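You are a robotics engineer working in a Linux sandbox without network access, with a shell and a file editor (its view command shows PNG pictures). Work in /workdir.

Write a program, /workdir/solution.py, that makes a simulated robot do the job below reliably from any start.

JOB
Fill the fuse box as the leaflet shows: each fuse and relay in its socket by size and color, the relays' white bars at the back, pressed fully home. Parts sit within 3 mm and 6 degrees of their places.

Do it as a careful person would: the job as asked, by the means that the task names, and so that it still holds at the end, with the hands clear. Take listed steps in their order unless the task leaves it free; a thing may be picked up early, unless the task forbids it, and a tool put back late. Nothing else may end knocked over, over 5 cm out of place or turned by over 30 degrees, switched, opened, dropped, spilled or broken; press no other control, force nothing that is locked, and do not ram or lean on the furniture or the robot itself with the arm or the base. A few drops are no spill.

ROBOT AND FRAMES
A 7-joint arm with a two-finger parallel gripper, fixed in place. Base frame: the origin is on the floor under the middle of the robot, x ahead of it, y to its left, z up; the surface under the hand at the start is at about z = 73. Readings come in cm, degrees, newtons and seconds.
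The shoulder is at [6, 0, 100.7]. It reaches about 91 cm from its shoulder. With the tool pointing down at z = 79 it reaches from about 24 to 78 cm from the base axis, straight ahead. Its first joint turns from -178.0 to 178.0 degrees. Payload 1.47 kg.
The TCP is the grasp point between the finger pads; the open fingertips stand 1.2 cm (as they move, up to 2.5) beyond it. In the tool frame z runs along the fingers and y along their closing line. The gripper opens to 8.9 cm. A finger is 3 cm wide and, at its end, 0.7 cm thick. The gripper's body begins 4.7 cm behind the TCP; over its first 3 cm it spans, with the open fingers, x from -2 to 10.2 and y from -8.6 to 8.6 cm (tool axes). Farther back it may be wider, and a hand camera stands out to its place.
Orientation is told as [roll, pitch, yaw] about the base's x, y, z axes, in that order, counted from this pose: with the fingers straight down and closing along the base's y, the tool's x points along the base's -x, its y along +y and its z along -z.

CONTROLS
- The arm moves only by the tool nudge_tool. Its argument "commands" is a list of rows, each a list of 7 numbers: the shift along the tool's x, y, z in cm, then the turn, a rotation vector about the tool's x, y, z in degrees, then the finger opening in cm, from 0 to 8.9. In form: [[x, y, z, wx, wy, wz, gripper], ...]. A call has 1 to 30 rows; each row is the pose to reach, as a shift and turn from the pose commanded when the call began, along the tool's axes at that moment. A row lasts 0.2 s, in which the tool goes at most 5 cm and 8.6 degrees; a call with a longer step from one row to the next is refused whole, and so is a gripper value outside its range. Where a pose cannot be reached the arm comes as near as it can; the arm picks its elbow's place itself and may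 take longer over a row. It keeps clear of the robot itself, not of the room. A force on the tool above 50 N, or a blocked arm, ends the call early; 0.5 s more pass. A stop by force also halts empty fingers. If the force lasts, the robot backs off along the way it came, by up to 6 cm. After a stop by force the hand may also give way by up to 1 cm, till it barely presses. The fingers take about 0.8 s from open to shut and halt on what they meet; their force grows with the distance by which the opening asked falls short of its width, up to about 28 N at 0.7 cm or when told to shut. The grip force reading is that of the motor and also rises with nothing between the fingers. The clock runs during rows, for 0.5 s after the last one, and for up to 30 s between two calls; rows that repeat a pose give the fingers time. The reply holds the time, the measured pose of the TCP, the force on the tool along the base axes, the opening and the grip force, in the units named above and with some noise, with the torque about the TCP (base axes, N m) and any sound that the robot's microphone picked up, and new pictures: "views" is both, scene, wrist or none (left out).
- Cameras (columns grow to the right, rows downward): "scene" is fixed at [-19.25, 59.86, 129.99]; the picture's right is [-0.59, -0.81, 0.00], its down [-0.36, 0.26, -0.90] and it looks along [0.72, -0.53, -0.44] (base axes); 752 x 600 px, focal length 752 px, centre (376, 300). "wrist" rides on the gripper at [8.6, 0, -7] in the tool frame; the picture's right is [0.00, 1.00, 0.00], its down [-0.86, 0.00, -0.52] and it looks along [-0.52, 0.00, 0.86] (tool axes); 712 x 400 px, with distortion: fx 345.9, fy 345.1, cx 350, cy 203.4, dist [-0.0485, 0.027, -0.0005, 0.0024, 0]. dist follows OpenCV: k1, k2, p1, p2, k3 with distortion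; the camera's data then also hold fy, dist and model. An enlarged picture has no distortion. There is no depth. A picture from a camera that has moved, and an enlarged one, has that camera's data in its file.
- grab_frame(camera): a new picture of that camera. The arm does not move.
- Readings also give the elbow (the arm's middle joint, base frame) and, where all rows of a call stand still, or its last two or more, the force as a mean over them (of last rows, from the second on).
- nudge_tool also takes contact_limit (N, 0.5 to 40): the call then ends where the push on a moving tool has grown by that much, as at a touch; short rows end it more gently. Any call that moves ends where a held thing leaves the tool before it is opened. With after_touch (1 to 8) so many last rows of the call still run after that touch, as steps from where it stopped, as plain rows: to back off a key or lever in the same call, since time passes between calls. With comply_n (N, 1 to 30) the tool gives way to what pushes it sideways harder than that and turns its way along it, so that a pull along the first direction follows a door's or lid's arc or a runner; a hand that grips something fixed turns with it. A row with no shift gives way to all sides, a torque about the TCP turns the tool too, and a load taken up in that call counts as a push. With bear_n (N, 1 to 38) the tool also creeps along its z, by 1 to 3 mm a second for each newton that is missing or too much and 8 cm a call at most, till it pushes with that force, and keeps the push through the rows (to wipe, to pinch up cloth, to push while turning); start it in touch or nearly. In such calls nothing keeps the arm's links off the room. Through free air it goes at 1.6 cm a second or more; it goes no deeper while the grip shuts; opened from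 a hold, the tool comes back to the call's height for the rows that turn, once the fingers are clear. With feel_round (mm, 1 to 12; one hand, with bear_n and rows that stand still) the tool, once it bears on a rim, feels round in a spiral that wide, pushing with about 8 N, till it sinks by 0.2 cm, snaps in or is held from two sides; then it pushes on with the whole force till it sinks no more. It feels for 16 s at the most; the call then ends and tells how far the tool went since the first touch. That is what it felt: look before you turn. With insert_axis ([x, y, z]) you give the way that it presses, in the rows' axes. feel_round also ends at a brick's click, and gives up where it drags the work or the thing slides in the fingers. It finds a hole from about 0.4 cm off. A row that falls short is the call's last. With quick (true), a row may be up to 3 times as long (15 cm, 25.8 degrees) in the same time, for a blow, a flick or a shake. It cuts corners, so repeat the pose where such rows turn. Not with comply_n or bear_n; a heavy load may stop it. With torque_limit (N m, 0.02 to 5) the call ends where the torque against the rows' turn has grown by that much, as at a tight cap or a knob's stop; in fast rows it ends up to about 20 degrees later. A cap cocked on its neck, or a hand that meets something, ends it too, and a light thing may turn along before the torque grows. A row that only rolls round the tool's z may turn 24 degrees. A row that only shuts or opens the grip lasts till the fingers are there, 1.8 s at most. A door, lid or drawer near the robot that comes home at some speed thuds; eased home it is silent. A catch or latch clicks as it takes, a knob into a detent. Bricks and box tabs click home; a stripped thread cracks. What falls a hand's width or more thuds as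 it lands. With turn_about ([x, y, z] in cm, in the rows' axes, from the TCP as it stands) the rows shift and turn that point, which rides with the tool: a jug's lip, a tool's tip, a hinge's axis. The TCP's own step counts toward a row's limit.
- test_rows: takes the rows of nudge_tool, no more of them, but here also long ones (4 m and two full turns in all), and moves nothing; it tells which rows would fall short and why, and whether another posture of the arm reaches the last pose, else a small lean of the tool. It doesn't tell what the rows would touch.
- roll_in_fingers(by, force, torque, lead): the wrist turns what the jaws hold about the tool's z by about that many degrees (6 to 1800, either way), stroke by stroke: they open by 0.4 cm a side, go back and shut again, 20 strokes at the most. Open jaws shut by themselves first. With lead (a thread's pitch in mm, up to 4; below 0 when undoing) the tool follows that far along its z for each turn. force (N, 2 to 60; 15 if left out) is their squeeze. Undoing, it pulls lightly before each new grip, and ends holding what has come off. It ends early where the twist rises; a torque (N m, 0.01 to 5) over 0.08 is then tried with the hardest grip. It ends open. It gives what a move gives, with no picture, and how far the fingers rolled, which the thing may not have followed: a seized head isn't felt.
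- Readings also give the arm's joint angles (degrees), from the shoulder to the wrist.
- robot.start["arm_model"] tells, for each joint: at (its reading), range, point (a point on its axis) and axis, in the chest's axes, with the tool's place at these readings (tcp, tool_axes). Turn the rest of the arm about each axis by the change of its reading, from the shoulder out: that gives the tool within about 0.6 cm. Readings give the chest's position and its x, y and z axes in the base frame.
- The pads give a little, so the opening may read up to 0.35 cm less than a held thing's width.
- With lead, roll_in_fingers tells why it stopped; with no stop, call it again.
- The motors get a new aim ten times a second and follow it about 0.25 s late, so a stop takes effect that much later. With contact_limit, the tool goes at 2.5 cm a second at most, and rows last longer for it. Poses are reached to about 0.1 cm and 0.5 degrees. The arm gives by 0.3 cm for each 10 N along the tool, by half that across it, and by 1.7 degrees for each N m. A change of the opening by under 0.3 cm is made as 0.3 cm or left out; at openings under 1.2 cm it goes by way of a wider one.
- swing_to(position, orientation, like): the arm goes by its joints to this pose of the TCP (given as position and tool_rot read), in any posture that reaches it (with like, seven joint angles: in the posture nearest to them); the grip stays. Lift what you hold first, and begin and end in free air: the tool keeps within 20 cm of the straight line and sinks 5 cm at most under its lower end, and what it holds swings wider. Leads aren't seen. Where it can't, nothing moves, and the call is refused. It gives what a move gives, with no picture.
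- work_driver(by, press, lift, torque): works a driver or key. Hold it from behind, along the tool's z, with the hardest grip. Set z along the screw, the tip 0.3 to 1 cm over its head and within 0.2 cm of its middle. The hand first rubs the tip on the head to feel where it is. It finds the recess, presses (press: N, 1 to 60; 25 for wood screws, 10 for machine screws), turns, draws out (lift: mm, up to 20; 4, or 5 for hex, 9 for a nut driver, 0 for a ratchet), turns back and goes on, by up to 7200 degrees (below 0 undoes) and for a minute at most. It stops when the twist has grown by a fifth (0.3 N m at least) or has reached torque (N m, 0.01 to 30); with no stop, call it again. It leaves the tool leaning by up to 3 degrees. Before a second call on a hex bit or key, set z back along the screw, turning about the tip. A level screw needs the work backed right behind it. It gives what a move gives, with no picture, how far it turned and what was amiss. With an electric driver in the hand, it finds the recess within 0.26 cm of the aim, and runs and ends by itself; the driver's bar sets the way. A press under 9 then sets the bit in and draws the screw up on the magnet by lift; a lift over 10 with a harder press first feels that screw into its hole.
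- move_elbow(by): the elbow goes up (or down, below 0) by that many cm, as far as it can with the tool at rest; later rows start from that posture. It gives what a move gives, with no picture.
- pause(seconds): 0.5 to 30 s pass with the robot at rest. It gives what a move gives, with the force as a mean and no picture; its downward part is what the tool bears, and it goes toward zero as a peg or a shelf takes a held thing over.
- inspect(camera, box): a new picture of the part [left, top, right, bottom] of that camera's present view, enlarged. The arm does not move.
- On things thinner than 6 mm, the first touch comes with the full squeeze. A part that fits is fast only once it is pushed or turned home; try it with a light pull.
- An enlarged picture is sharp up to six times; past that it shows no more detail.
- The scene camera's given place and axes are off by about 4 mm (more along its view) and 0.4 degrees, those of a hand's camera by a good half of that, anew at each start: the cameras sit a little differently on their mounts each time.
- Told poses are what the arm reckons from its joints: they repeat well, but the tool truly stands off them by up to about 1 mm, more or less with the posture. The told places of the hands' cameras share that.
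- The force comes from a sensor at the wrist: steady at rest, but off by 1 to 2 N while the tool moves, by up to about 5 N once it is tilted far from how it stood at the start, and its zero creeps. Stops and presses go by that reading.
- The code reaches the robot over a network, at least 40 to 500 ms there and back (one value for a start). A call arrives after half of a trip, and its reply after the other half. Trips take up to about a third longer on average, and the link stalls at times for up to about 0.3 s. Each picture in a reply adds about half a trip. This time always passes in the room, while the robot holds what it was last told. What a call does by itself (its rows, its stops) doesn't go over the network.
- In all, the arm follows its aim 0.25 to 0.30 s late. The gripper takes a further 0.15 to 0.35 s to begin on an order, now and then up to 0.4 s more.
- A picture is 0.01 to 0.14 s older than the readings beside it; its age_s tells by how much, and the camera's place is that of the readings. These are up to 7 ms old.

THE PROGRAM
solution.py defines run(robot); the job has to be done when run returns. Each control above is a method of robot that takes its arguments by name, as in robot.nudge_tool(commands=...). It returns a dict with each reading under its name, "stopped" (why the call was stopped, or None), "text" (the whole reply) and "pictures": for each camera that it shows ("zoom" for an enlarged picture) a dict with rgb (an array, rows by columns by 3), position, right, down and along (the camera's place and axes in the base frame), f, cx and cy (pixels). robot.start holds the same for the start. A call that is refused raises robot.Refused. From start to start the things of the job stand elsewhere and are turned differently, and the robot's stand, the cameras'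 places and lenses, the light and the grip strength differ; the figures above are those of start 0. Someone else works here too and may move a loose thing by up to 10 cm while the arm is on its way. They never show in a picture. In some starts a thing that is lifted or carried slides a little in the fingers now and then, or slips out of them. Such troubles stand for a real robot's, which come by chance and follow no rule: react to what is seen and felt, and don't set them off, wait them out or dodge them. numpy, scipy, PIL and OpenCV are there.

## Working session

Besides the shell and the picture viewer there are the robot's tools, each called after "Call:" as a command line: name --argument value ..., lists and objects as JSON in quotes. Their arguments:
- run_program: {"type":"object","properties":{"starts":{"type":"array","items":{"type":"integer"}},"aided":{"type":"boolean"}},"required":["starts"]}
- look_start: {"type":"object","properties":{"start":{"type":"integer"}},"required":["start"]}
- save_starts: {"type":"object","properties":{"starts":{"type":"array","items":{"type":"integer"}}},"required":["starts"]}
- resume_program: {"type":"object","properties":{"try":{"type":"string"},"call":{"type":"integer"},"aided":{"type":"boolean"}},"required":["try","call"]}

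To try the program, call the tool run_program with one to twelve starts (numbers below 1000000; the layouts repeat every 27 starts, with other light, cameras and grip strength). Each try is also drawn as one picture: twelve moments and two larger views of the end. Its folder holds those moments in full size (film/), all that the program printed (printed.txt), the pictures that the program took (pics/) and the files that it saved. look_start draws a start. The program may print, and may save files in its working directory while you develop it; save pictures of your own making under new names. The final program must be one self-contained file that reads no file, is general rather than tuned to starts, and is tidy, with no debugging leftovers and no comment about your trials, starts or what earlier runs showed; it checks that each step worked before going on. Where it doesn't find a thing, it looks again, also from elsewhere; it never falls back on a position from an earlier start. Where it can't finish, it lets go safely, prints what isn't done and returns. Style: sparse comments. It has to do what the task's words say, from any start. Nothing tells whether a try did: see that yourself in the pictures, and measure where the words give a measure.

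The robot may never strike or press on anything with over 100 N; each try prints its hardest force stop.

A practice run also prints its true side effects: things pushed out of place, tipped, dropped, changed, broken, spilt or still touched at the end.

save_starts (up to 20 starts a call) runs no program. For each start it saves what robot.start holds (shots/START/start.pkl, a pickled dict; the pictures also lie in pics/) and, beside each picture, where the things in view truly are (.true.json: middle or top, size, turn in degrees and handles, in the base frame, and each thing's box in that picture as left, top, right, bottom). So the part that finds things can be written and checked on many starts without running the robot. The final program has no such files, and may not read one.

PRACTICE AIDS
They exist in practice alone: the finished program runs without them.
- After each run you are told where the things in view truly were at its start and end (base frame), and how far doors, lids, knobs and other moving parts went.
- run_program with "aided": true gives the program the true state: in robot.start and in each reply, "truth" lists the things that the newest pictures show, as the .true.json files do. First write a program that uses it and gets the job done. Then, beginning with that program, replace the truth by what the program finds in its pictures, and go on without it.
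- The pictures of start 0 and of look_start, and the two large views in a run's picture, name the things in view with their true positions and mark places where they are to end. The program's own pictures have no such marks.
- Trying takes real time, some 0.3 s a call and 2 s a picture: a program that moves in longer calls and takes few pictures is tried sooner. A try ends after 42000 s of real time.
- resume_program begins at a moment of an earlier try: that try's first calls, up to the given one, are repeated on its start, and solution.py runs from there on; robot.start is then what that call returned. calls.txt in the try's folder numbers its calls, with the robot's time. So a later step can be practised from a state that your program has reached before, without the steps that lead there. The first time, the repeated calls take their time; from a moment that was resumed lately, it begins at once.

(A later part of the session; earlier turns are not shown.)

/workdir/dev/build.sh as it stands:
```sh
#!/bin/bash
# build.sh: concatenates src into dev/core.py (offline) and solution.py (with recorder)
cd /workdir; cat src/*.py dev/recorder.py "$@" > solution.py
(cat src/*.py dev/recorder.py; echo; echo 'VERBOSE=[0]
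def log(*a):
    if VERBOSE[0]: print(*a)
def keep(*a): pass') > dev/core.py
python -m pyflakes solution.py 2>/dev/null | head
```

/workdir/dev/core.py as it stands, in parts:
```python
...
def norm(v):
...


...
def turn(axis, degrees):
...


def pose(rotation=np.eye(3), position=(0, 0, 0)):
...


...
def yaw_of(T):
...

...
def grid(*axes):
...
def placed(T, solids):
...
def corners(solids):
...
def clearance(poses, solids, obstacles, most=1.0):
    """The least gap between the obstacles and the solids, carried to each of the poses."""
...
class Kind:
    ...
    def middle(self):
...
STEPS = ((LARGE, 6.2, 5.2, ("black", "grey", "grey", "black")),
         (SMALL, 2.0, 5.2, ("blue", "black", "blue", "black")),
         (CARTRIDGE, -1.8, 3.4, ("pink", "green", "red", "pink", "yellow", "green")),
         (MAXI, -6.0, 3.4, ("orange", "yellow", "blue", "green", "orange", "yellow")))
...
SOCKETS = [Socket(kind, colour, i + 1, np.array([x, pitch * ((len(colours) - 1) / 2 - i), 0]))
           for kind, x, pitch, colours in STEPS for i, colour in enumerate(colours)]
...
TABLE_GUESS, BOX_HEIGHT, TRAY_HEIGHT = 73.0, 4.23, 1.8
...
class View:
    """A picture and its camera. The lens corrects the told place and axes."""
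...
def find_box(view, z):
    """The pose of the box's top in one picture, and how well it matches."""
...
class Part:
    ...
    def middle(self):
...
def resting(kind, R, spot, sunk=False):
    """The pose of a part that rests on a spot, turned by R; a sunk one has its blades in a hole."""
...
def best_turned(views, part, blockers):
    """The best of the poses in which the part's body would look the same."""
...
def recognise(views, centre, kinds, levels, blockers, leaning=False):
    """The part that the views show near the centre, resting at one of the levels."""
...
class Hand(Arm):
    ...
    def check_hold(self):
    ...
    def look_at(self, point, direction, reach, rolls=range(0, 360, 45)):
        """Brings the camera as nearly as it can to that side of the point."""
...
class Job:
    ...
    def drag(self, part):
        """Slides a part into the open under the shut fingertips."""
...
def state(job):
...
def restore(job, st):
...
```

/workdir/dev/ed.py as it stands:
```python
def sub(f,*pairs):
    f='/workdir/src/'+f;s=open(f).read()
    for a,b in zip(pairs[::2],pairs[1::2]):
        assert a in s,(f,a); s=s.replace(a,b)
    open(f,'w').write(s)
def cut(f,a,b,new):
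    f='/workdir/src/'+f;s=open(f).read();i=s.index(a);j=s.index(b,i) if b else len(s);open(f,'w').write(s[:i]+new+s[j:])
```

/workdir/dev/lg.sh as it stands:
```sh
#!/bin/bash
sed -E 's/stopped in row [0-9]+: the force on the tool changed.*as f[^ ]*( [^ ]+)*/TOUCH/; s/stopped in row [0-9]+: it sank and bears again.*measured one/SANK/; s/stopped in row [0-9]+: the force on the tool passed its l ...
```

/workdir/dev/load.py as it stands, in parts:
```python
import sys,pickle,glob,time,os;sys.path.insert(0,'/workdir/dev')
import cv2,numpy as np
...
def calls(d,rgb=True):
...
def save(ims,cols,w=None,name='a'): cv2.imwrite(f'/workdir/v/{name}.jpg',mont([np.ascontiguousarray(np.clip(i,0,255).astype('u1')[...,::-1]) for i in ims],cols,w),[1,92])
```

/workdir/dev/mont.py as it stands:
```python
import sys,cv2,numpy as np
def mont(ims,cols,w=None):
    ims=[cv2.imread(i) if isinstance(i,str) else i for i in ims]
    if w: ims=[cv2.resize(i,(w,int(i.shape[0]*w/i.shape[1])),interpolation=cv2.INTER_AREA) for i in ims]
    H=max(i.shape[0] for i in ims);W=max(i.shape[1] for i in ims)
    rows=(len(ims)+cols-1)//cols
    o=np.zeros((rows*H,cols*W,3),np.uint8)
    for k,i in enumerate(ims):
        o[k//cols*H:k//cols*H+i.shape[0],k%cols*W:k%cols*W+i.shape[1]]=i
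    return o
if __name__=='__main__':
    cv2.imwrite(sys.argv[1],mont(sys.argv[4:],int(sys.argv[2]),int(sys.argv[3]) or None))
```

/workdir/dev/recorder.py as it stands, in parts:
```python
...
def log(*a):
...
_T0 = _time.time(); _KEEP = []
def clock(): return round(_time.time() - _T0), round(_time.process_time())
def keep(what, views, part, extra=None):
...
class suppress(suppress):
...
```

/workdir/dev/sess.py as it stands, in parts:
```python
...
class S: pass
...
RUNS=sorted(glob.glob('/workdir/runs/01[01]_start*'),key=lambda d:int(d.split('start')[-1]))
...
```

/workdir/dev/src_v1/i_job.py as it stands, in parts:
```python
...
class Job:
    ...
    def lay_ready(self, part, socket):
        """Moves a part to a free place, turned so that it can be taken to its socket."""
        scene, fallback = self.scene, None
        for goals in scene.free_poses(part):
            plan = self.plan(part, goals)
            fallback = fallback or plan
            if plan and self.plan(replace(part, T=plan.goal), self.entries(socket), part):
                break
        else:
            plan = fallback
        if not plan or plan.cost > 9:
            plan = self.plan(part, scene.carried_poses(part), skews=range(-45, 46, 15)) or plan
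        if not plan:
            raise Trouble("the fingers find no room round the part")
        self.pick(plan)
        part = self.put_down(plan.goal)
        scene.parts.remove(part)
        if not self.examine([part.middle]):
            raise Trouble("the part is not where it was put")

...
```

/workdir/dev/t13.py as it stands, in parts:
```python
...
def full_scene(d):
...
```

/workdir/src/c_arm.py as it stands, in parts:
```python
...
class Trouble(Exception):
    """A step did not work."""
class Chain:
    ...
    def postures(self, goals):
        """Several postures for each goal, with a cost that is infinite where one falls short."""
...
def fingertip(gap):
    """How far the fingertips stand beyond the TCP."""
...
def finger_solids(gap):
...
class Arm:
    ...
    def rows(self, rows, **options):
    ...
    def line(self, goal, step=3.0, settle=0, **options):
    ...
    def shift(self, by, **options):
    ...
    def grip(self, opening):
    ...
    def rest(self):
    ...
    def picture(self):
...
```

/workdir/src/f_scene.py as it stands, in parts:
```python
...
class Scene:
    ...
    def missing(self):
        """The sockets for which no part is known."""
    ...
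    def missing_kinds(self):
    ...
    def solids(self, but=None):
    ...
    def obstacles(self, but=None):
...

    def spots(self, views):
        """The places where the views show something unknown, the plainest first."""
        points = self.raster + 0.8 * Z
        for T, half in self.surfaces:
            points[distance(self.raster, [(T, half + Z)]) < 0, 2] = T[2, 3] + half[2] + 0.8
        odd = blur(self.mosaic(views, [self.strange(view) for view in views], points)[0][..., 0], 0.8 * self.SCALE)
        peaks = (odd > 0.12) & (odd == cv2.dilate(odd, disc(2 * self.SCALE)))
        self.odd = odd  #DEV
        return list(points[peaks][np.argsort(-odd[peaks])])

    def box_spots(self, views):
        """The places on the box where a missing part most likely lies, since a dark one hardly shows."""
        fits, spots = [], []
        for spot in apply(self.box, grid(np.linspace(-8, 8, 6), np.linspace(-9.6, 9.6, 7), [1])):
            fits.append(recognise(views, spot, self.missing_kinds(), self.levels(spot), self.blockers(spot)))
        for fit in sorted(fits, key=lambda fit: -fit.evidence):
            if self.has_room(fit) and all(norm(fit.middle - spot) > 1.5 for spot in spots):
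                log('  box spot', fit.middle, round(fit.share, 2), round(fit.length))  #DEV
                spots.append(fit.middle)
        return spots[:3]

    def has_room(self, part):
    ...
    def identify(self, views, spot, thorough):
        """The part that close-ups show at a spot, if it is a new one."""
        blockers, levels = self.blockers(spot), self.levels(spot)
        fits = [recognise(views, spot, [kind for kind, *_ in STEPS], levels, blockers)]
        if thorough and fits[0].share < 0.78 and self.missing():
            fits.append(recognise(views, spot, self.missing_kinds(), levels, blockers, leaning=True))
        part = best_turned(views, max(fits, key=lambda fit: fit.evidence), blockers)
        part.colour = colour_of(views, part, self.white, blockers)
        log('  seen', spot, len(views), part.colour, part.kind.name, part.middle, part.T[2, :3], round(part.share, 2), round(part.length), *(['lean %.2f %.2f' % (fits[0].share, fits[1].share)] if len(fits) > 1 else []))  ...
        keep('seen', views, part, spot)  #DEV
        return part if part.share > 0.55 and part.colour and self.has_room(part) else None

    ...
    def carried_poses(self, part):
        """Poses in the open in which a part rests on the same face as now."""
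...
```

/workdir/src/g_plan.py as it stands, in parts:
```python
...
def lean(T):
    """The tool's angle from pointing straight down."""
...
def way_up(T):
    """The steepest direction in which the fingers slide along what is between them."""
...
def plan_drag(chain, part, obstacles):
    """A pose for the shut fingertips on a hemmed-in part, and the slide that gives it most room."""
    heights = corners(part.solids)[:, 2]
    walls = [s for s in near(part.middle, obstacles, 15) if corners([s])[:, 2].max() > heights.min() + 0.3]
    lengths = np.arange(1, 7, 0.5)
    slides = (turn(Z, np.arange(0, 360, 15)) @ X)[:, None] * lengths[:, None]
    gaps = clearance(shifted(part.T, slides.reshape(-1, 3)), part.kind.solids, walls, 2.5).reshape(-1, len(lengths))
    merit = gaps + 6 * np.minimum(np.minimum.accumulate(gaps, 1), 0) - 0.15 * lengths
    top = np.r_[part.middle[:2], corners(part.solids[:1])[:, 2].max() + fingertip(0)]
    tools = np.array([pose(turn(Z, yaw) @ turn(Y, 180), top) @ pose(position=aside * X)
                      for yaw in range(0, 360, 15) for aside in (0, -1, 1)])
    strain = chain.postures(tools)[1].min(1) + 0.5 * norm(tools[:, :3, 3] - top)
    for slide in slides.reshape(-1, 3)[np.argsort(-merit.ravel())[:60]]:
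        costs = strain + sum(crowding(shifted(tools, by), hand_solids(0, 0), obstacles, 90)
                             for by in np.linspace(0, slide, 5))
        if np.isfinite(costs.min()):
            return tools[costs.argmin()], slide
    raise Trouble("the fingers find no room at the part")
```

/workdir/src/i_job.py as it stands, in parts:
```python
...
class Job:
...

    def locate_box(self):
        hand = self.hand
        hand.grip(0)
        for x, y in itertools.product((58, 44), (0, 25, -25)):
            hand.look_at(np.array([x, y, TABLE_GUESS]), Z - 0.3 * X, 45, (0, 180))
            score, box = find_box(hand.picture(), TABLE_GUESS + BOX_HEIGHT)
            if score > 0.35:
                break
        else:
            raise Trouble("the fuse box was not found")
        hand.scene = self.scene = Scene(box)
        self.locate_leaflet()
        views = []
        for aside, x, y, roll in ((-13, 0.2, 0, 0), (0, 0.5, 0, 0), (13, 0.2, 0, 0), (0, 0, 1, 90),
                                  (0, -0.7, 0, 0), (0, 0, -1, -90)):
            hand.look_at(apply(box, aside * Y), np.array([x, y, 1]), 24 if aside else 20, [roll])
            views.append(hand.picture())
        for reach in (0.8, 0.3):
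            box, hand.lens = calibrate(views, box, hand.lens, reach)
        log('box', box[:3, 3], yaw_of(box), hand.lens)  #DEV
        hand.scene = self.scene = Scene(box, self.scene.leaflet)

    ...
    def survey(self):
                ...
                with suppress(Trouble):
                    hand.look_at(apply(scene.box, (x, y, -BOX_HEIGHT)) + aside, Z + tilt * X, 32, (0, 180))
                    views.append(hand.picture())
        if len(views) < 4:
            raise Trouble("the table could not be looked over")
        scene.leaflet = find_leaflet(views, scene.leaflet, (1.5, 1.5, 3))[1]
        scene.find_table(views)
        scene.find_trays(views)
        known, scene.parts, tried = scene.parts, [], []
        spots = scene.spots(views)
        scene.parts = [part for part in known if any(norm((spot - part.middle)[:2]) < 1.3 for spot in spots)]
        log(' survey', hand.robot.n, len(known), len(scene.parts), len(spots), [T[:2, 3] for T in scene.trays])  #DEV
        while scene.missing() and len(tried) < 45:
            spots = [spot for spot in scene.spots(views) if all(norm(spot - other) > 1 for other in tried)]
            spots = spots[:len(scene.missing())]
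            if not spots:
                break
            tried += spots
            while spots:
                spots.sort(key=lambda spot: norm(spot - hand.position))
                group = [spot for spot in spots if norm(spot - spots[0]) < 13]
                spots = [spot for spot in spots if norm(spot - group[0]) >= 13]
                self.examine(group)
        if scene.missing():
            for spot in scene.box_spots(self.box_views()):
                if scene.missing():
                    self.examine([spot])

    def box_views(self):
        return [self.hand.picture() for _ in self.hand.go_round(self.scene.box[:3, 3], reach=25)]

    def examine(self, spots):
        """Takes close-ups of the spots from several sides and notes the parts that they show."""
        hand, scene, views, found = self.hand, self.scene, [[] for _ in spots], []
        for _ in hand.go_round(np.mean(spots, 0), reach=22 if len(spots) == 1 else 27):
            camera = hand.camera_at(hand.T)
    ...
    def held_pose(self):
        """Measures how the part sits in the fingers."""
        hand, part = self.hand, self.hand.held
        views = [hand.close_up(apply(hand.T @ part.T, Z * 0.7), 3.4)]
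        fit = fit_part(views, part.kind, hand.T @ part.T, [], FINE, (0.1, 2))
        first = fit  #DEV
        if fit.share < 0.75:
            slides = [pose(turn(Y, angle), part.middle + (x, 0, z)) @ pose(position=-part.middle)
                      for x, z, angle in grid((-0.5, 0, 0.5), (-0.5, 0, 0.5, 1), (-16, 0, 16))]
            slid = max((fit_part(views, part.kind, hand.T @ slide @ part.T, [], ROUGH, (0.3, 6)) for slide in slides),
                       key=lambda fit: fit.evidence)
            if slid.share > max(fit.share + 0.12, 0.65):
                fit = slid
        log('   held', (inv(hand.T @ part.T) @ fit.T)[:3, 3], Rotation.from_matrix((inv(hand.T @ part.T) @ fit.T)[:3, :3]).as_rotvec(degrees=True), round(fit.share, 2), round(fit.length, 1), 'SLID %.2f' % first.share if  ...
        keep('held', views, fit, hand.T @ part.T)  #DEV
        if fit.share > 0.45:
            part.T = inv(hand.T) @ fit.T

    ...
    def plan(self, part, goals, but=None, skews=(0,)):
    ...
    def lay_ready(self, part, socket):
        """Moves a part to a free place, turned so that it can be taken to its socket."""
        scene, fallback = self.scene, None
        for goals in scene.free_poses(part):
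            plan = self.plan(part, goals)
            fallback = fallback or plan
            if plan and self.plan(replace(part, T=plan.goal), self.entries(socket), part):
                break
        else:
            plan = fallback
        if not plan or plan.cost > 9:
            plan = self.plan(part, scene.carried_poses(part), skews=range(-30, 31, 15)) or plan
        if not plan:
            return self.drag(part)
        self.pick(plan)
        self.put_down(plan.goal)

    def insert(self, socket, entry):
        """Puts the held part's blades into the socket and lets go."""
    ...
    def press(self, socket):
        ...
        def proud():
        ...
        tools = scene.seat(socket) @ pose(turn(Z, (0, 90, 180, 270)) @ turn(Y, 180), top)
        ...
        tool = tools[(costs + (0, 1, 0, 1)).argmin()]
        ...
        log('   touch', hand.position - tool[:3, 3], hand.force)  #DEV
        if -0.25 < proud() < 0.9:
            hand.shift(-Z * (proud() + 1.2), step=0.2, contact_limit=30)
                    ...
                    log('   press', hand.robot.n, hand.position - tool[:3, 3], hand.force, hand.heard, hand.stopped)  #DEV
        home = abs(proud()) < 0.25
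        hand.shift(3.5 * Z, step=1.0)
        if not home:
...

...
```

View /workdir/runs/014_start26/film.png

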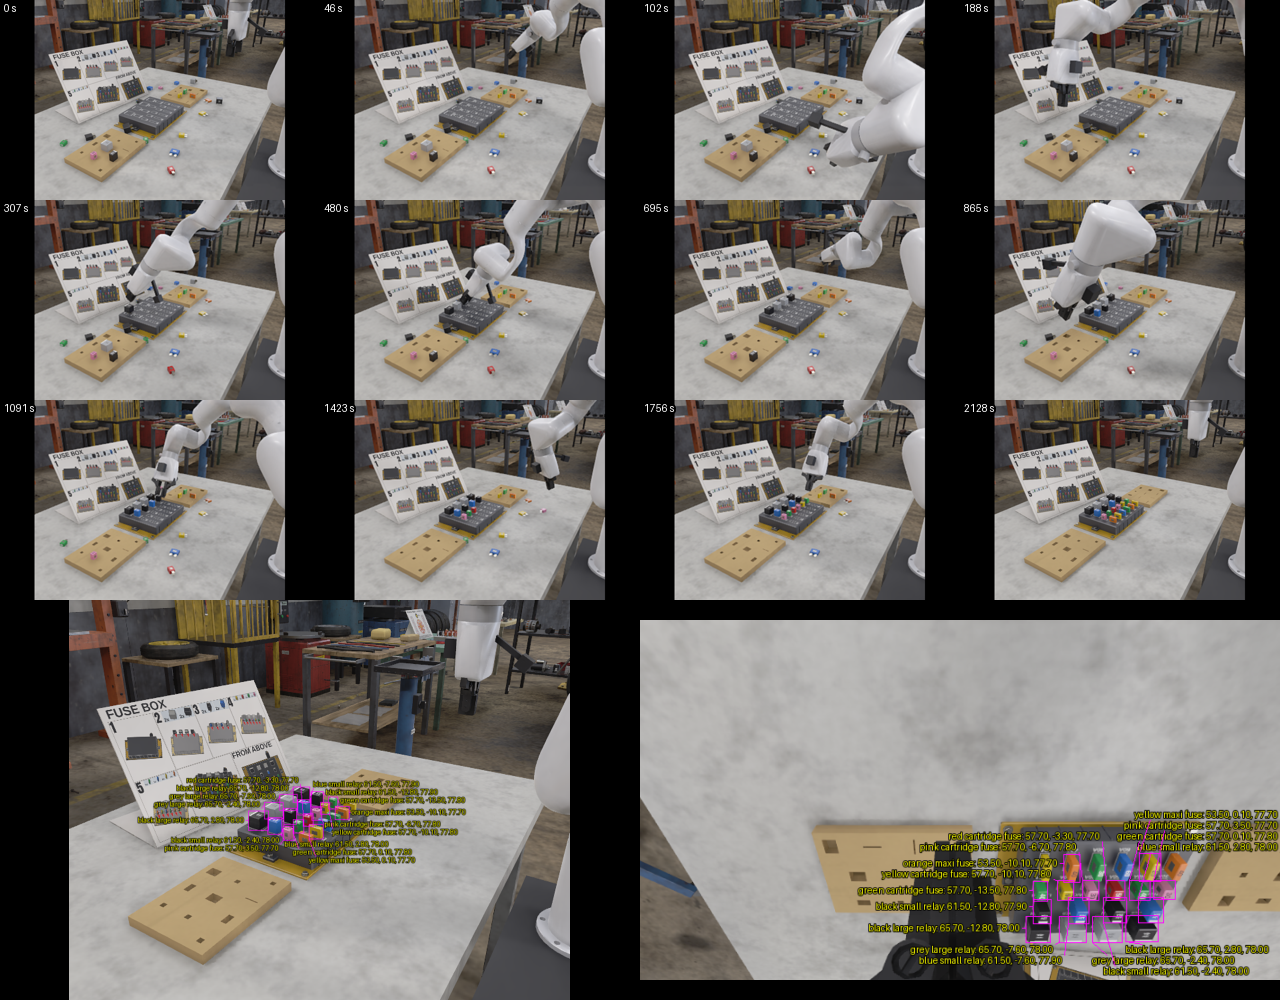

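```bash
cd /workdir
dev/lg.sh 014_start14; for r in 26 6 1; do dev/lg.sh 014_start$r 140 | grep -E "^box|TROUBLE|SUPPR|REFUSED|by line|differs|SLID|survey|drag|lean 0\.|box spot" | tr '\n' '|'; echo; dev/lg.sh 014_start$r | grep SOCKET | tail -1; done
```

```text
 REFUSED 18 swing_to
 REFUSED 20 swing_to
 REFUSED 22 swing_to
 REFUSED 24 swing_to
 by line
 SUPPRESSED Trouble('the fuse box was not found') 
 REFUSED 43 swing_to
 REFUSED 45 swing_to
 REFUSED 47 swing_to
 REFUSED 49 swing_to
 by line
 SUPPRESSED Trouble('the fuse box was not found') 
 REFUSED 68 swing_to
 REFUSED 70 swing_to
 REFUSED 72 swing_to
 REFUSED 74 swing_to
 by line
 SUPPRESSED Trouble('the fuse box was not found') 
box [59.48 -5.03 77.24] 0.01412291269726204 [ 0.17 -0.28 0.38 -0.07 -0.01 -0.05]| survey 71 0 0 21 [array([ 58.37, -33.53]), array([58.42, 23.47])]| seen [ 62.24 -54.53 73.81] 3 grey large relay [ 63.62 -54.16 74.38] [-1. -0. -0.01] 0.75 55 lean 0.75 0.75| REFUSED 216 swing_to| seen [ 34.98 -29.54 74.3 ] 3 grey large relay [ 35.01 -29.58 74.4 ] [-1. -0. -0.] 0.7 51 lean 0.70 0.70| REFUSED 304 swing_to| REFUSED 305 swing_to| REFUSED 308 swing_to| REFUSED 347 swing_to|TROUBLE 384 the part slipped out of the fingers | survey 433 15 15 18 [array([ 58.37, -33.51]), array([58.36, 23.47])]|TROUBLE 517 the fingers did not close on the part | survey 573 13 13 17 [array([58.36, 23.45]), array([ 58.37, -33.53])]|TROUBLE 724 the part slipped out of the fingers | survey 773 10 10 15 [array([58.41, 23.46]), array([ 58.37, -33.49])]| REFUSED 825 swing_to|TROUBLE 864 the part slipped out of the fingers | survey 918 8 8 11 [array([58.62, 23.47]), array([ 58.37, -33.53])]| REFUSED 936 swing_to| REFUSED 1151 swing_to| REFUSED 1214 swing_to|
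SOCKET maxi fuse 6 (yellow) call 1236 time (1624, 151)
box [59.5 5.01 77.15] 0.0013370930476313259 [ 0.14 -0.05 -0.52 0.11 -0.22 0.05]| survey 65 0 0 33 [array([ 58.37, -23.51]), array([58.35, 33.5 ])]| seen [80.49 28.51 73.72] 3 grey large relay [82.25 27.03 75. ] [-0.89 0.24 -0.38] 0.53 33 lean 0.39 0.53| posture differs [-51. -0. -0. 138. 41. 26. 15.] [-26. -0. -26. 138. 41. 26. 15.]| seen [ 53.25 -39.24 73.72] 3 grey large relay [ 54.82 -39.3 74.32] [-1. -0. -0.01] 0.67 52 lean 0.67 0.67| seen [78.99 22.51 73.72] 3 None cartridge fuse [79.35 20.73 74.32] [0.75 0.46 0.47] 0.4 28 lean 0.38 0.40| seen [67.99 41.76 73.72] 3 None cartridge fuse [69.72 43.16 73.62] [1. 0.07 0.03] 0.42 22 lean 0.41 0.42| seen [ 67.5 -27.49 73.72] 3 yellow cartridge fuse [ 65.53 -28.24 73.84] [ 1. 0.03 -0.05] 0.63 7 lean 0.42 0.63| seen [48.5 11.26 73.72] 3 yellow maxi fuse [50.31 12.96 74.93] [-1. 0.06 -0.05] 0.57 26 lean 0.57 0.39| seen [74.5 7.26 73.72] 3 None cartridge fuse [76.46 5.57 74.16] [-0.77 0.63 0.06] 0.52 8 lean 0.37 0.52| seen [ 49.25 -32.74 73.72] 3 yellow cartridge fuse [ 51.06 -33.32 73.83] [ 1. -0.02 0.01] 0.64 14 lean 0.64 0.64| seen [31.75 8.76 73.72] 3 None cartridge fuse [31.83 7.32 74.99] [0.02 0.27 0.96] 0.08 26 lean 0.07 0.08| seen [70.75 -4.49 73.72] 3 black large relay [70.7 -3.05 75.31] [-0.16 0.03 0.99] 0.45 38 lean 0.45 0.57| seen [ 47.25 -39.49 73.72] 3 black small relay [ 45.17 -39.47 74.27] [1. 0.01 0.04] 0.64 24 lean 0.62 0.63| posture differs [ 23. -1. -0. 144. -38. 18. 107.] [ 1. -1. 22. 144. -37. 18. 106.]| seen [ 35.01 -23.99 74.21] 3 grey large relay [ 34.94 -24.02 74.34] [-1. -0. -0.] 0.67 54 lean 0.67 0.67| held [-0.02 0.05 -0.28] [ 0.03 -0.24 0.14] 0.94 13.2 SLID 0.54| held [ 0.08 0.02 -0.27] [ 0.91 -0.17 -0.95] 0.91 8.9 SLID 0.61| REFUSED 643 swing_to|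 REFUSED 644 swing_to| held [-0.01 -0.05 -0.04] [-3.11 -9.48 -0.01] 0.81 11.7 SLID 0.63| REFUSED 938 swing_to|TROUBLE 1003 the fingers did not close on the part | posture differs [ 20. -1. -0. 129. -97. 23. 99.] [ -5. -1. 25. 129. -97. 22. 100.]| survey 1049 4 3 18 [array([58.38, 33.5 ]), array([ 58.43, -23.49])]| REFUSED 1093 swing_to| REFUSED 1183 swing_to| REFUSED 1184 swing_to|
SOCKET maxi fuse 6 (yellow) call 1207 time (1677, 202)
box [64.49 0.04 77.22] 0.07589470523486727 [ 0.08 -0.3 -0.43 -0.11 -0. -0.13]| survey 85 0 0 27 [array([ 63.4 , -28.46]), array([63.55, 28.52])]| seen [ 67.04 -42.7 73.79] 3 grey large relay [ 67.95 -43.25 74.39] [-1. -0. -0.] 0.74 55 lean 0.74 0.74| seen [ 40.01 -21.49 74.36] 3 grey large relay [ 40.02 -21.53 74.4 ] [-1. -0. 0.] 0.74 57 lean 0.74 0.74| REFUSED 376 swing_to| REFUSED 529 swing_to|TROUBLE 653 the fingers did not close on the part | survey 704 8 8 21 [array([63.57, 28.54]), array([ 63.41, -28.44])]| REFUSED 943 swing_to| REFUSED 1041 swing_to|
SOCKET maxi fuse 6 (yellow) call 1031 time (1471, 126)
```

```bash
cd /workdir && dev/lg.sh 014_start6 120 | awk '/SOCKET/{exit} /seen/' | cut -d']' -f1-3,4 | cut -c6-; for r in 26 6 1; do dev/lg.sh 014_start$r 140 | grep -B4 "did not close" | grep -v settle; done; dev/lg.sh 014_start1 | grep -E " (touch|push|press) " | head -24; cd dev; cat > t17.py <<'E'
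from sess import *
C=calls('/workdir/runs/014_start14');ims=[]
for n,name,k,r,t in C[2:30]:
    if name=='grab_frame':
        v=View(r['pictures']['wrist']);s,b=find_box(v,77.23);print(n,v.eye,round(s,2),b[:3,3],yaw_of(b));ims.append(v.rgb)
save(ims[:4],2,560)
E
python t17.py
```

```text
 [45.74 35.76 73.72] 3 red cartridge fuse [45.44 35.65 73.57] [0. 1. 0.] 0.91 34
 [40.49 29.51 73.72] 3 blue maxi fuse [40.32 29.81 73.39] [-0. -1. 0.] 0.88 47
 [58.49 39.51 75.52] 3 pink cartridge fuse [58.44 39.34 75.75] [0. 0. 1.] 0.89 24
 [58.49 33.51 75.52] 3 grey large relay [58.45 33.54 76.02] [0.01 0. 1. ] 0.85 48
 [64.49 33.51 75.52] 3 black small relay [64.05 33.55 75.99] [ 0.01 -0. 1. ] 0.96 31
 [58.49 21.01 73.72] 3 green cartridge fuse [58.2 21.47 73.52] [0. 1. 0.] 0.91 31
 [64.24 27.76 75.52] 3 black large relay [64.06 27.72 75.94] [ 0.01 -0. 1. ] 0.95 47
 [70.74 44.26 73.72] 3 green cartridge fuse [70.77 44.32 73.52] [ 0.01 1. -0.01] 0.9 34
 [80.49 28.51 73.72] 3 grey large relay [82.25 27.03 75. ] [-0.89 0.24 -0.38] 0.53 33 lean 0.39 0.53
 [39.74 20.51 73.72] 3 black small relay [39.45 20.45 73.69] [ 0. -1. -0.] 0.89 47
 [ 52.75 -10.24 73.72] 3 yellow maxi fuse [52.66 -8.7 73.89] [-0. -1. -0.01] 0.9 46
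 [ 60. -10.74 73.72] 3 yellow maxi fuse [ 60.17 -10.94 73.36] [-0. 1. -0.01] 0.9 44
 [ 46.5 -19.49 73.72] 2 orange maxi fuse [ 46.52 -19.14 73.39] [0. 1. 0.] 0.85 31
 [ 58.5 -23.49 75.52] 3 green maxi fuse [ 58.5 -23.52 75.8 ] [ 0. -0. 1.] 0.91 31
 [ 64. -29.74 75.52] 3 pink cartridge fuse [ 64. -29.53 75.78] [0. 0. 1.] 0.88 24
 [ 44.25 -30.99 73.72] 2 orange maxi fuse [ 44.23 -31.09 73.3 ] [ 0. -1. 0.01] 0.91 31
 [ 53.25 -39.24 73.72] 3 grey large relay [ 54.81 -39.36 74.28] [-1. -0. -0.01] 0.63 54
 [ 53.25 -39.24 73.72] 3 grey large relay [ 54.82 -39.3 74.32] [-1. -0. -0.01] 0.67 52 lean 0.67 0.67
 [ 44.75 -38.99 73.72] 3 black large relay [ 44.57 -39.07 74.3 ] [-1. -0. -0.] 0.92 53
 [ 72.25 -35.74 73.72] 3 blue small relay [ 72.12 -35.64 73.66] [-0. -1. -0.01] 0.88 45
 [ 77.75 -19.24 73.72] 3 blue small relay [ 77.94 -18.96 73.67] [-0. -1. -0.01] 0.88 48
 [78.99 22.51 73.72] 3 None cartridge fuse [79.35 20.73 74.32] [0.75 0.46 0.47] 0.4 28 lean 0.38 0.40
 [67.99 41.76 73.72] 3 None cartridge fuse [69.72 43.16 73.62] [1. 0.07 0.03] 0.42 22 lean 0.41 0.42
 [ 67.5 -27.49 73.72] 3 yellow cartridge fuse [ 65.53 -28.24 73.84] [ 1. 0.03 -0.05] 0.63 7 lean 0.42 0.63
 [ 76. -17.74 73.72] 3 blue small relay [ 77.97 -18.98 73.68] [ 0.01 -1. -0.01] 0.87 37
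 [48.5 11.26 73.72] 3 yellow maxi fuse [50.31 12.96 74.93] [-1. 0.06 -0.05] 0.57 26 lean 0.57 0.39
 [74.5 7.26 73.72] 3 None cartridge fuse [76.46 5.57 74.16] [-0.77 0.63 0.06] 0.52 8 lean 0.37 0.52
 [ 49.25 -32.74 73.72] 3 yellow cartridge fuse [ 51.06 -33.32 73.83] [ 1. -0.02 0.01] 0.64 14 lean 0.64 0.64
 [31.75 8.76 73.72] 3 None cartridge fuse [31.83 7.32 74.99] [0.02 0.27 0.96] 0.08 26 lean 0.07 0.08
 [ 70.25 -33.99 73.72] 3 blue small relay [ 72.11 -35.71 73.64] [-0. -1. -0.] 0.94 28
 [70.75 -4.49 73.72] 3 black large relay [70.7 -3.05 75.31] [-0.16 0.03 0.99] 0.45 38 lean 0.45 0.57
 [ 47.25 -39.49 73.72] 3 black small relay [ 45.17 -39.47 74.27] [1. 0.01 0.04] 0.64 24 lean 0.62 0.63
 [54.49 17.76 74.22] 3 yellow cartridge fuse [54.86 17.67 74.09] [ 0. 1. -0.02] 0.86 34
 pick 509 blue small relay [ 79.26 -31.83 73.77] cost 8.3 width 2.3 open 3.5 skew 0 lean 60 -> 30
 hover [ 0.01 -0.01 0. ] 0.8 0.9 14.5
 gap 0.0 [-0.5 0.2 1.1]
TROUBLE 517 the fingers did not close on the part 
 hover [0.05 0.02 0.01] 0.7 0.91 15.2
 gap 2.37 [-0.3 -0.4 2.8]
TROUBLE 1003 the fingers did not close on the part 
 pick 645 pink cartridge fuse [ 74.82 -28.06 73.6 ] cost 6.1 width 3.1 open 4.3 skew 0 lean 10 -> 10
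 hover [ 0.03 -0.02 0.04] 0.9 0.78 12.4
 gap 0.0 [0.3 0.2 0.2]
TROUBLE 653 the fingers did not close on the part 
 touch [0.02 0.03 0.49] [0.7 0.6 1.4]
 push 250 [0.12 0.13 0.42] [-7.6 -0.8 21.9] None
 press 251 [ 0.11 0.01 -0.05] [-3.4 -1. 38.9] snap None
 touch [ 0.14 -0.01 0.5 ] [-0.1 -0.2 0.8]
 push 280 [ 0.2 -0.02 0.41] [-7.9 -0.5 22.3] None
 press 281 [ 0.12 -0.03 -0.04] [ 0.1 -0.5 36.9] snap None
 touch [ 0.04 -0.05 0.82] [ 0.2 -0.4 0.2]
 push 339 [ 0.11 -0.06 0.47] [-11.9 -0.4 23.8] None
 press 340 [ 0.02 -0.05 -0.03] [-3.6 0.2 37.5] snap None
 touch [0.04 0.03 0.59] [ 0.3 -0.3 0.3]
 push 401 [0.1 0.03 0.49] [-10.7 0.7 23.6] None
 press 402 [-0.03 0.04 -0.04] [-0.9 -0.1 1.6] snap LIMIT 50
 touch [0.04 0.01 0.58] [-0.1 -0.1 0.6]
 push 433 [0.18 0.01 0.53] [-11.4 -2. 26.1] None
 press 434 [ 0.01 0.01 -0.01] [ 0.1 -0.4 0.7] snap LIMIT 50
 touch [0.06 0. 0.49] [-0.2 -0.4 0.8]
 push 464 [ 0.18 -0.04 0.27] [-6. -1.4 18.2] None
 press 465 [ 0.09 -0.1 -0.03] [-2.6 -0.9 38.7] snap None
 touch [ 0.03 -0.02 0.54] [ 0.2 -0.2 0.7]
 push 492 [ 0.07 -0.03 0.49] [-12.4 -0.4 25.6] None
 press 493 [-0.03 -0.03 -0.03] [-2. -0.7 37.3] snap None
 touch [-0.01 0.06 0.52] [-0.3 0.1 0.7]
 push 552 [0.11 0.1 0.47] [-11.1 3.3 25.3] None
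 press 553 [-0.03 0.16 -0.03] [-0.9 0.5 37.2] snap None
5 [ 50.99  12.07 115.82] 0.31 [69.24 -9.7  77.23] 0.0
8 [ 45.05  25.1  116.17] 0.21 [ 67.67 -13.17  77.23] 0.0
11 [ 45.08 -25.06 116.12] 0.3 [69.31 -9.5  77.23] 0.0
14 [ 31.03   0.04 116.14] 0.23 [ 69.8  -10.45  77.23] 0.0
17 [ 31.07  24.97 116.11] 0.32 [ 69.69 -10.57  77.23] 0.0
27 [ 31.1  -25.02 116.12] 0.23 [ 67.59 -38.6   77.23] 89.99999999999999
```

View /workdir/v/a.jpg

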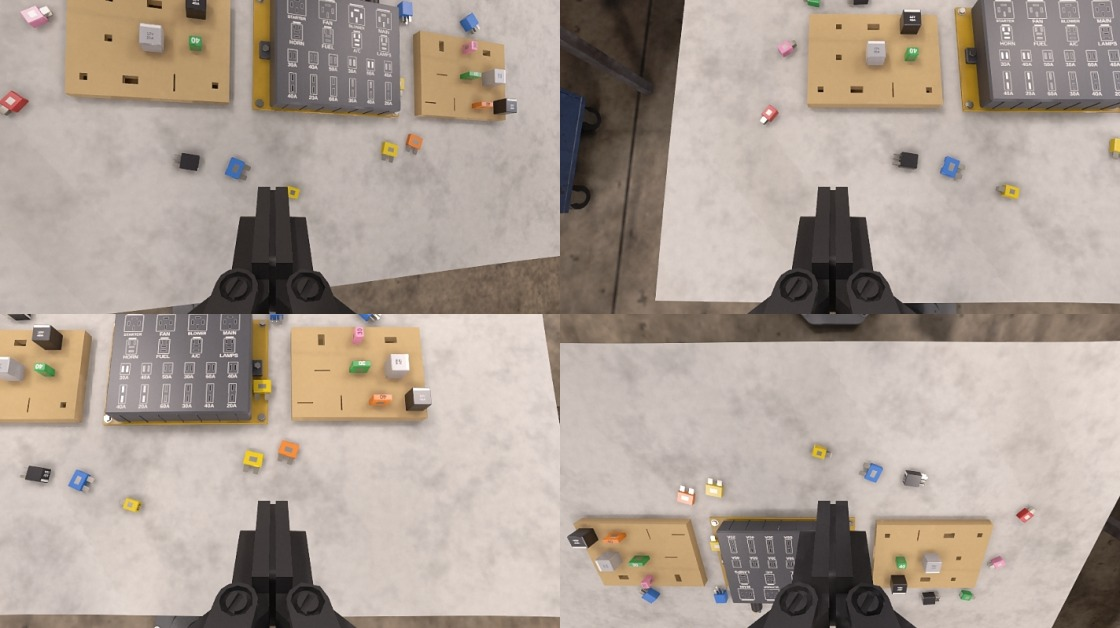

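```bash
cd /workdir && cat > dev/moves.py <<'E'
from load import *
# lists truth changes of things that are not near the tool
for d in sys.argv[1:]:
    C=calls('/workdir/runs/'+d,False);seen=[];pos=None
    for n,name,k,r,t in C:
        if 'position' in r: pos=np.array(r['position']);gap=r['finger_gap']
        for x in r.get('truth') or []:
            c=np.array(x['centre'])
            if not any(m==x['name'] and np.linalg.norm(c-p)<.4 for m,p in seen):
                seen.append((x['name'],c))
                if n>230 and c[2]<76.5: print(d[-7:],n,x['name'],c,'tool',pos)
E
python dev/moves.py 014_start26 014_start1 014_start6; for r in 26 6 1; do dev/lg.sh 014_start$r 140 | grep -v settle| grep -A3 -E "width 3\.|skew -?[1-9]" | cut -c1-110; done;  dev/lg.sh 014_start6 140 | grep -v settle| grep -B3 -A8 "did not close"
```

```text
start26 282 grey large relay [ 35.  -30.1  74.4] tool [ 35.   -30.48  76.6 ]
start26 384 blue small relay [ 71.3 -46.1  73.8] tool [ 71.   -44.53  79.07]
start26 515 blue small relay [ 86.  -35.6  73.8] tool [ 76.92 -31.98  76.15]
start26 634 black small relay [ 34.7 -29.9  73.8] tool [ 34.96 -29.5   76.04]
start26 724 green cartridge fuse [ 34.  -30.7  73.6] tool [ 34.89 -30.06  79.61]
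start26 864 pink cartridge fuse [ 36.3 -27.2  73.6] tool [ 35.15 -29.32  77.68]
start26 972 yellow cartridge fuse [ 34.7 -29.9  73.7] tool [ 35.02 -29.52  76.01]
start26 1031 green cartridge fuse [ 34.8 -29.9  73.7] tool [ 34.68 -29.96  76.52]
_start1 294 grey large relay [ 40.3 -21.1  74.4] tool [ 40.25 -21.2   76.29]
_start1 355 black large relay [ 39.8 -22.   74.4] tool [ 40.58 -20.29  76.11]
_start1 508 black small relay [ 40.1 -21.   74. ] tool [ 40.08 -20.61  76.43]
_start1 651 pink cartridge fuse [ 75.5 -20.9  73.6] tool [ 75.28 -27.76  75.98]
_start1 801 green cartridge fuse [44.9 11.5 73.7] tool [44.89 11.18 76.1 ]
_start6 406 grey large relay [ 34.4 -24.   74.5] tool [ 35.04 -23.92  76.02]
_start6 503 blue small relay [ 34.8 -24.5  73.8] tool [ 34.88 -24.37  76.2 ]
_start6 594 blue small relay [ 35.  -24.1  74.9] tool [ 33.69 -26.    76.9 ]
_start6 650 black small relay [39.5 16.4 74.9] tool [38.6  18.72 76.03]
_start6 734 green cartridge fuse [39.7 16.  73.7] tool [39.59 16.2  76.14]
_start6 857 yellow cartridge fuse [39.7 16.  73.7] tool [40.2  16.26 75.84]
_start6 912 green cartridge fuse [39.6 16.9 73.7] tool [40.06 16.88 75.86]
_start6 1002 yellow maxi fuse [ 59.1 -11.1  73.6] tool [ 59.68 -10.67  75.79]
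_start6 1067 yellow maxi fuse [ 58.7 -11.   73.5] tool [ 58.73 -10.7   75.71]
_start6 1072 yellow maxi fuse [ 36.9 -28.   73.5] tool [ 37.11 -28.22  75.73]
 pick 714 green cartridge fuse [74.88 28.11 73.65] cost 5.7 width 3.1 open 4.3 skew 0 lean 10 -> 10
 hover [ 0.05 -0.02 -0.01] 0.4 0.93 12.4
 gap 3.08 [ 0. -0.2 0.1]
TROUBLE 724 the part slipped out of the fingers 
 pick 844 yellow cartridge fuse [54.86 17.67 74.09] cost 6.2 width 3.1 open 3.7 skew 0 lean 1 -> 0
 hover [0. 0.03 0.03] 0.6 0.91 12.3
 gap 3.09 [ 0.7 -0.5 -0.5]
 held [ 0.05 -0.1 -0. ] [-0.8 -0.98 -0.26] 0.85 11.4 
--
 pick 898 green cartridge fuse [58.2 21.47 73.52] cost 8.4 width 3.1 open 4.5 skew 15 lean 0 -> 0
 hover [0.03 0.01 0.03] 0.6 0.89 11.2
 gap 3.27 [ 0.7 -0.5 2. ]
 held [-0.01 -0.05 -0.04] [-3.11 -9.48 -0.01] 0.81 11.7 SLID 0.63
--
 pick 994 yellow maxi fuse [ 60.17 -10.94 73.36] cost 8.6 width 3.4 open 5.2 skew 15 lean 1 -> 0
 hover [0.05 0.02 0.01] 0.7 0.91 15.2
 gap 2.37 [-0.3 -0.4 2.8]
TROUBLE 1003 the fingers did not close on the part 
--
 pick 1061 yellow maxi fuse [ 59.3 -11.05 73.37] cost 5.0 width 3.4 open 4.6 skew 0 lean 1 -> 0
 hover [ 0.05 0.02 -0.01] 1.1 0.88 16.7
 gap 3.36 [ 0.8 -0.5 -0.3]
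 held [ 0.02 -0. -0.01] [-0.7 -0.76 0.32] 0.94 13.3 
 pick 494 black small relay [86.53 24.76 73.76] cost 9.6 width 2.3 open 4.1 skew 15 lean 44 -> 45
 hover [ 0.03 -0.02 -0.02] 0.2 0.95 14.9
 gap 2.27 [0.9 0. 0.9]
 held [0.02 0.2 0.1 ] [0.04 0.2 0.88] 0.85 12.6 
--
 pick 645 pink cartridge fuse [ 74.82 -28.06 73.6 ] cost 6.1 width 3.1 open 4.3 skew 0 lean 10 -> 10
 hover [ 0.03 -0.02 0.04] 0.9 0.78 12.4
 gap 0.0 [0.3 0.2 0.2]
TROUBLE 653 the fingers did not close on the part 
--
 pick 787 green cartridge fuse [82.16 32.21 73.63] cost 8.4 width 3.1 open 4.3 skew 0 lean 30 -> 30
 hover [ 0.03 -0.03 -0. ] 0.9 0.93 12.2
 gap 3.07 [ 0.6 -0.1 1. ]
 held [ 0.01 -0.1 -0.03] [-1.02 -0.36 -0.34] 0.91 11.7 
 pick 994 yellow maxi fuse [ 60.17 -10.94 73.36] cost 8.6 width 3.4 open 5.2 skew 15 lean 1 -> 0
 hover [0.05 0.02 0.01] 0.7 0.91 15.2
 gap 2.37 [-0.3 -0.4 2.8]
TROUBLE 1003 the fingers did not close on the part 
 posture differs [ 20. -1. -0. 129. -97. 23. 99.] [ -5. -1. 25. 129. -97. 22. 100.]
leaflet 1.3905470515235054 [77.38 9.04 72.92] -13.264470363721927
 survey 1049 4 3 18 [array([58.38, 33.5 ]), array([ 58.43, -23.49])]
 seen [ 53. -10.49 73.72] 3 yellow maxi fuse [52.67 -8.72 73.89] [ 0.01 1. -0.02] 0.89 44
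 seen [ 59. -10.74 73.72] 3 yellow maxi fuse [ 59.3 -11.05 73.37] [-0. 1. -0.02] 0.9 43
SOCKET maxi fuse 2 (yellow) call 1061 time (1487, 194)
 pick 1061 yellow maxi fuse [ 59.3 -11.05 73.37] cost 5.0 width 3.4 open 4.6 skew 0 lean 1 -> 0
 hover [ 0.05 0.02 -0.01] 1.1 0.88 16.7
```

```bash
cd /workdir/dev && cat > /tmp/e3.py <<'E'
import sys;sys.path.insert(0,'/workdir/dev')
from ed import *
cut('i_job.py','        for x, y in itertools.product((58, 44)','        else:\n            raise Trouble("the fuse box was not found")','''        for x, y in itertools.product((64, 48), (0, 25, -25)):
            box = self.sight_box(np.array([x, y, TABLE_GUESS + BOX_HEIGHT]))[1]
            score, box = self.sight_box(np.clip(box[:3, 3], (40, -40, 0), (72, 40, 99)))
            if score > 0.33:
                break
''')
sub('i_job.py','''    def locate_box(self):''','''    def sight_box(self, point):
        self.hand.look_at(point, Z - 0.3 * X, 42, (0,))
        found = find_box(self.hand.picture(), point[2])  #DEV
        log('sight', found[0], found[1][:3, 3])  #DEV
        return found  #DEV
        return find_box(self.hand.picture(), point[2])

    def locate_box(self):''',
'skews=range(-30, 31, 15)','skews=range(-45, 46, 15)')
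cut('i_job.py','''        if -0.25 < proud() < 0.9:''','''        home = abs''','''        for force in (24, 38, 38, 38) if -0.25 < proud() < 0.95 else ():
            hand.rows(np.zeros((8, 6)), bear_n=force, comply_n=3)
            log('   press', hand.robot.n, hand.position - tool[:3, 3], hand.force, hand.heard, hand.stopped)  #DEV
            if proud() < 0.12:
                break
''')
cut('i_job.py','        known, scene.parts, tried =','    def box_views(','''        known, scene.parts, tried = scene.parts, [], []
        spots = scene.spots(views, 0.12)
        scene.parts = [part for part in known if any(norm((spot - part.middle)[:2]) < 1.3 for spot in spots)]
        log(' survey', hand.robot.n, len(known), len(scene.parts), len(spots), [T[:2, 3] for T in scene.trays])  #DEV
        self.search(lambda: scene.spots(views, 0.12), tried)
        if scene.missing():
            spots = scene.box_spots(self.box_views())
            self.search(lambda: spots, [])
        self.search(lambda: scene.spots(views, 0.04), tried)

    def search(self, candidates, tried):
        """Examines the likeliest spots, neighbours together, until no part is missing."""
        scene = self.scene
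        while scene.missing() and len(tried) < 50:
            spots = [spot for spot in candidates() if all(norm(spot - other) > 1 for other in tried)]
            spots = spots[:len(scene.missing())]
            if not spots:
                return
            tried += spots
            while spots:
                spots.sort(key=lambda spot: norm(spot - self.hand.position))
                group = [spot for spot in spots if norm(spot - spots[0]) < 13]
                spots = [spot for spot in spots if norm(spot - group[0]) >= 13]
                with suppress(Trouble):
                    self.examine(group)

''')
sub('f_scene.py','def spots(self, views):','def spots(self, views, least):','(odd > 0.12)','(odd > least)',
'grid(np.linspace(-8, 8, 6), np.linspace(-9.6, 9.6, 7), [1])','grid(np.linspace(-8, 8, 6), np.linspace(-9.6, 9.6, 7), [1.2])')
cut('f_scene.py','        fits = [recognise(views, spot, [kind','        part.colour =','''        part = recognise(views, spot, [kind for kind, *_ in STEPS], levels, blockers)
        fits = [part]  #DEV
        if thorough and part.share < 0.78 and self.missing():
            leaning = recognise(views, spot, self.missing_kinds(), levels, blockers, leaning=True)
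            fits.append(leaning)  #DEV
            if leaning.share > 0.6 and leaning.evidence > part.evidence:
                part = leaning
        part = best_turned(views, part, blockers)
''')
sub('f_scene.py','return part if part.share > 0.55 and part.colour and self.has_room(part) else None','return part if part.share > 0.55 and part.evidence > 5 and part.colour and self.has_room(part) else None')
cut('g_plan.py','    top = np.r_[part.middle[:2], corners','    for slide in slides','''    top = np.r_[part.middle[:2], corners(part.solids[:1])[:, 2].max()]
    tools = np.array([pose(turn(Z, yaw) @ turn(Y, 180 + tilt), top) @ pose(position=(aside, 0, -fingertip(0)))
                      for yaw in range(0, 360, 15) for tilt, aside in ((0, 0), (0, -1), (0, 1), (25, 1.5), (55, 1.5))])
    strain = chain.postures(tools)[1].min(1) + 0.5 * norm((tools[:, :3, 3] - top)[:, :2]) + lean(tools) / 15
''')
E
python /tmp/e3.py; sed -i 's/^def clock(): return round(_time.time() - _T0), round(_time.process_time())/def clock(): import resource; return round(_time.time() - _T0), round(_time.process_time()), resource.getrusage(0).ru_maxrss \/\/ 1024/' recorder.py; ./build.sh; cat > t18.py <<'E'
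from t13 import *
sc,chain=full_scene(RUNS[0]);sc.parts=[];J=Job.__new__(Job);J.scene=sc;J.hand=S();J.hand.chain=chain
so=SOCKETS[int(sys.argv[1])];kind=so.kind
for rad in (88,92,95,97,99):
    o=''
    for yaw in range(0,180,20):
        p=Part(kind,resting(kind,turn(Z,yaw)@turn(X,90),np.r_[(turn(Z,-22)@X*rad)[:2],sc.table]));sc.parts=[p]
        x=J.plan(p,sc.carried_poses(p),skews=range(-45,46,15))
        o+=f'{x.cost:.0f}/{x.skew}/{x.width:.1f} ' if x else '- '
    try: T,s=plan_drag(chain,p,sc.obstacles(p));o+=f'drag {lean(T):.0f} {T[2,0]:.1f} {corners(placed(T,finger_solids(0)))[:,2].min():.2f} {s}'
    except Trouble: o+='nodrag'
    print(kind.name[:5],rad,o,flush=True)
E
python t18.py 8 & python t18.py 4; wait
```

```text
cartr 88 8/0/3.1 8/0/1.7 6/0/1.7 5/0/1.7 5/0/1.7 6/0/1.7 9/0/3.1 8/0/3.1 8/0/3.1 drag 55 0.8 74.31 [0.71 0.71 0.  ]
small 88 8/0/3.7 7/0/2.3 5/0/2.3 5/0/2.3 5/0/2.3 5/0/2.3 9/0/3.7 8/0/3.7 7/0/3.7 drag 55 0.8 74.56 [0.71 0.71 0.  ]
cartr 92 11/0/3.1 12/30/1.7 8/0/1.7 7/0/1.7 7/0/1.7 11/-15/1.7 13/-30/1.7 10/0/3.1 10/0/3.1 drag 55 0.8 74.31 [0.71 0.71 0.  ]
small 92 11/0/3.7 12/30/2.3 8/0/2.3 7/0/2.3 7/0/2.3 11/-15/2.3 12/-30/2.3 11/0/3.7 10/0/3.7 drag 55 0.8 74.56 [0.71 0.71 0.  ]
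cartr 95 - - - - - - - - - nodrag
small 95 - - - - - - - - - nodrag
cartr 97 - - - - - - - - - nodrag
small 97 - - - - - - - - - nodrag
cartr 99 - - - - - - - - - nodrag
small 99 - - - - - - - - - nodrag
```

```bash
cd /workdir/dev && python - <<'E'
from ed import *
sub('g_plan.py','''- 0.15 * lengths
''','''- 0.15 * lengths
    merit -= 0.3 * np.maximum(norm((part.middle + slides)[..., :2]) - 82, 0)
''')
E
cat > chaos.py <<'E'
# ---- dev: injected drops over the box, forced drags
import sys as _sys
_held_pose, _lay_ready = Job.held_pose, Job.lay_ready
_CH = {'drops': {}, 'drags': 0}
def _rng(job):
    if 'rng' not in _CH:
        _CH['rng'] = r = np.random.default_rng(int(abs(job.hand.lens).sum() * 1e6))
        _CH['plan'] = {SOCKETS[i] for i in (r.choice([2, 3]), r.choice([5, 7]), r.integers(8, 14), r.integers(14, 20))}
    return _CH['rng']
def _hp(self):
    f = _sys._getframe(1); r = _rng(self); hand = self.hand
    if f.f_code.co_name == 'insert' and f.f_locals['socket'] in _CH['plan']:
        _CH['plan'].remove(f.f_locals['socket'])
        for _ in range(30):
            T = pose(Rotation.from_rotvec(r.normal(0, 12, 3), degrees=True).as_matrix() @ hand.T[:3, :3], hand.position + r.normal(0, 2, 3) * (1, 1, 0.3))
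            if clearance(T[None], hand.solids(), self.scene.obstacles())[0] > .8 and r.random() < .7: hand.line(T); break
        log('CHAOS drop', hand.robot.n, hand.position)
        hand.grip(hand.gap + 1.5); hand.shift(3 * way_up(hand.T)); hand.grip(0); hand.rest(); hand.check_hold()
    return _held_pose(self)
def _lr(self, part, socket):
    if _CH['drags'] < 2 and _rng(self).random() < .35:
        _CH['drags'] += 1; log('CHAOS drag')
        return self.drag(part)
    return _lay_ready(self, part, socket)
Job.held_pose, Job.lay_ready = _hp, _lr
E
./build.sh dev/chaos.py; free -m
```

```text
               total        used        free      shared  buff/cache   available
Mem:            3984         349        3447          13         419        3634
Swap:              0           0           0
```

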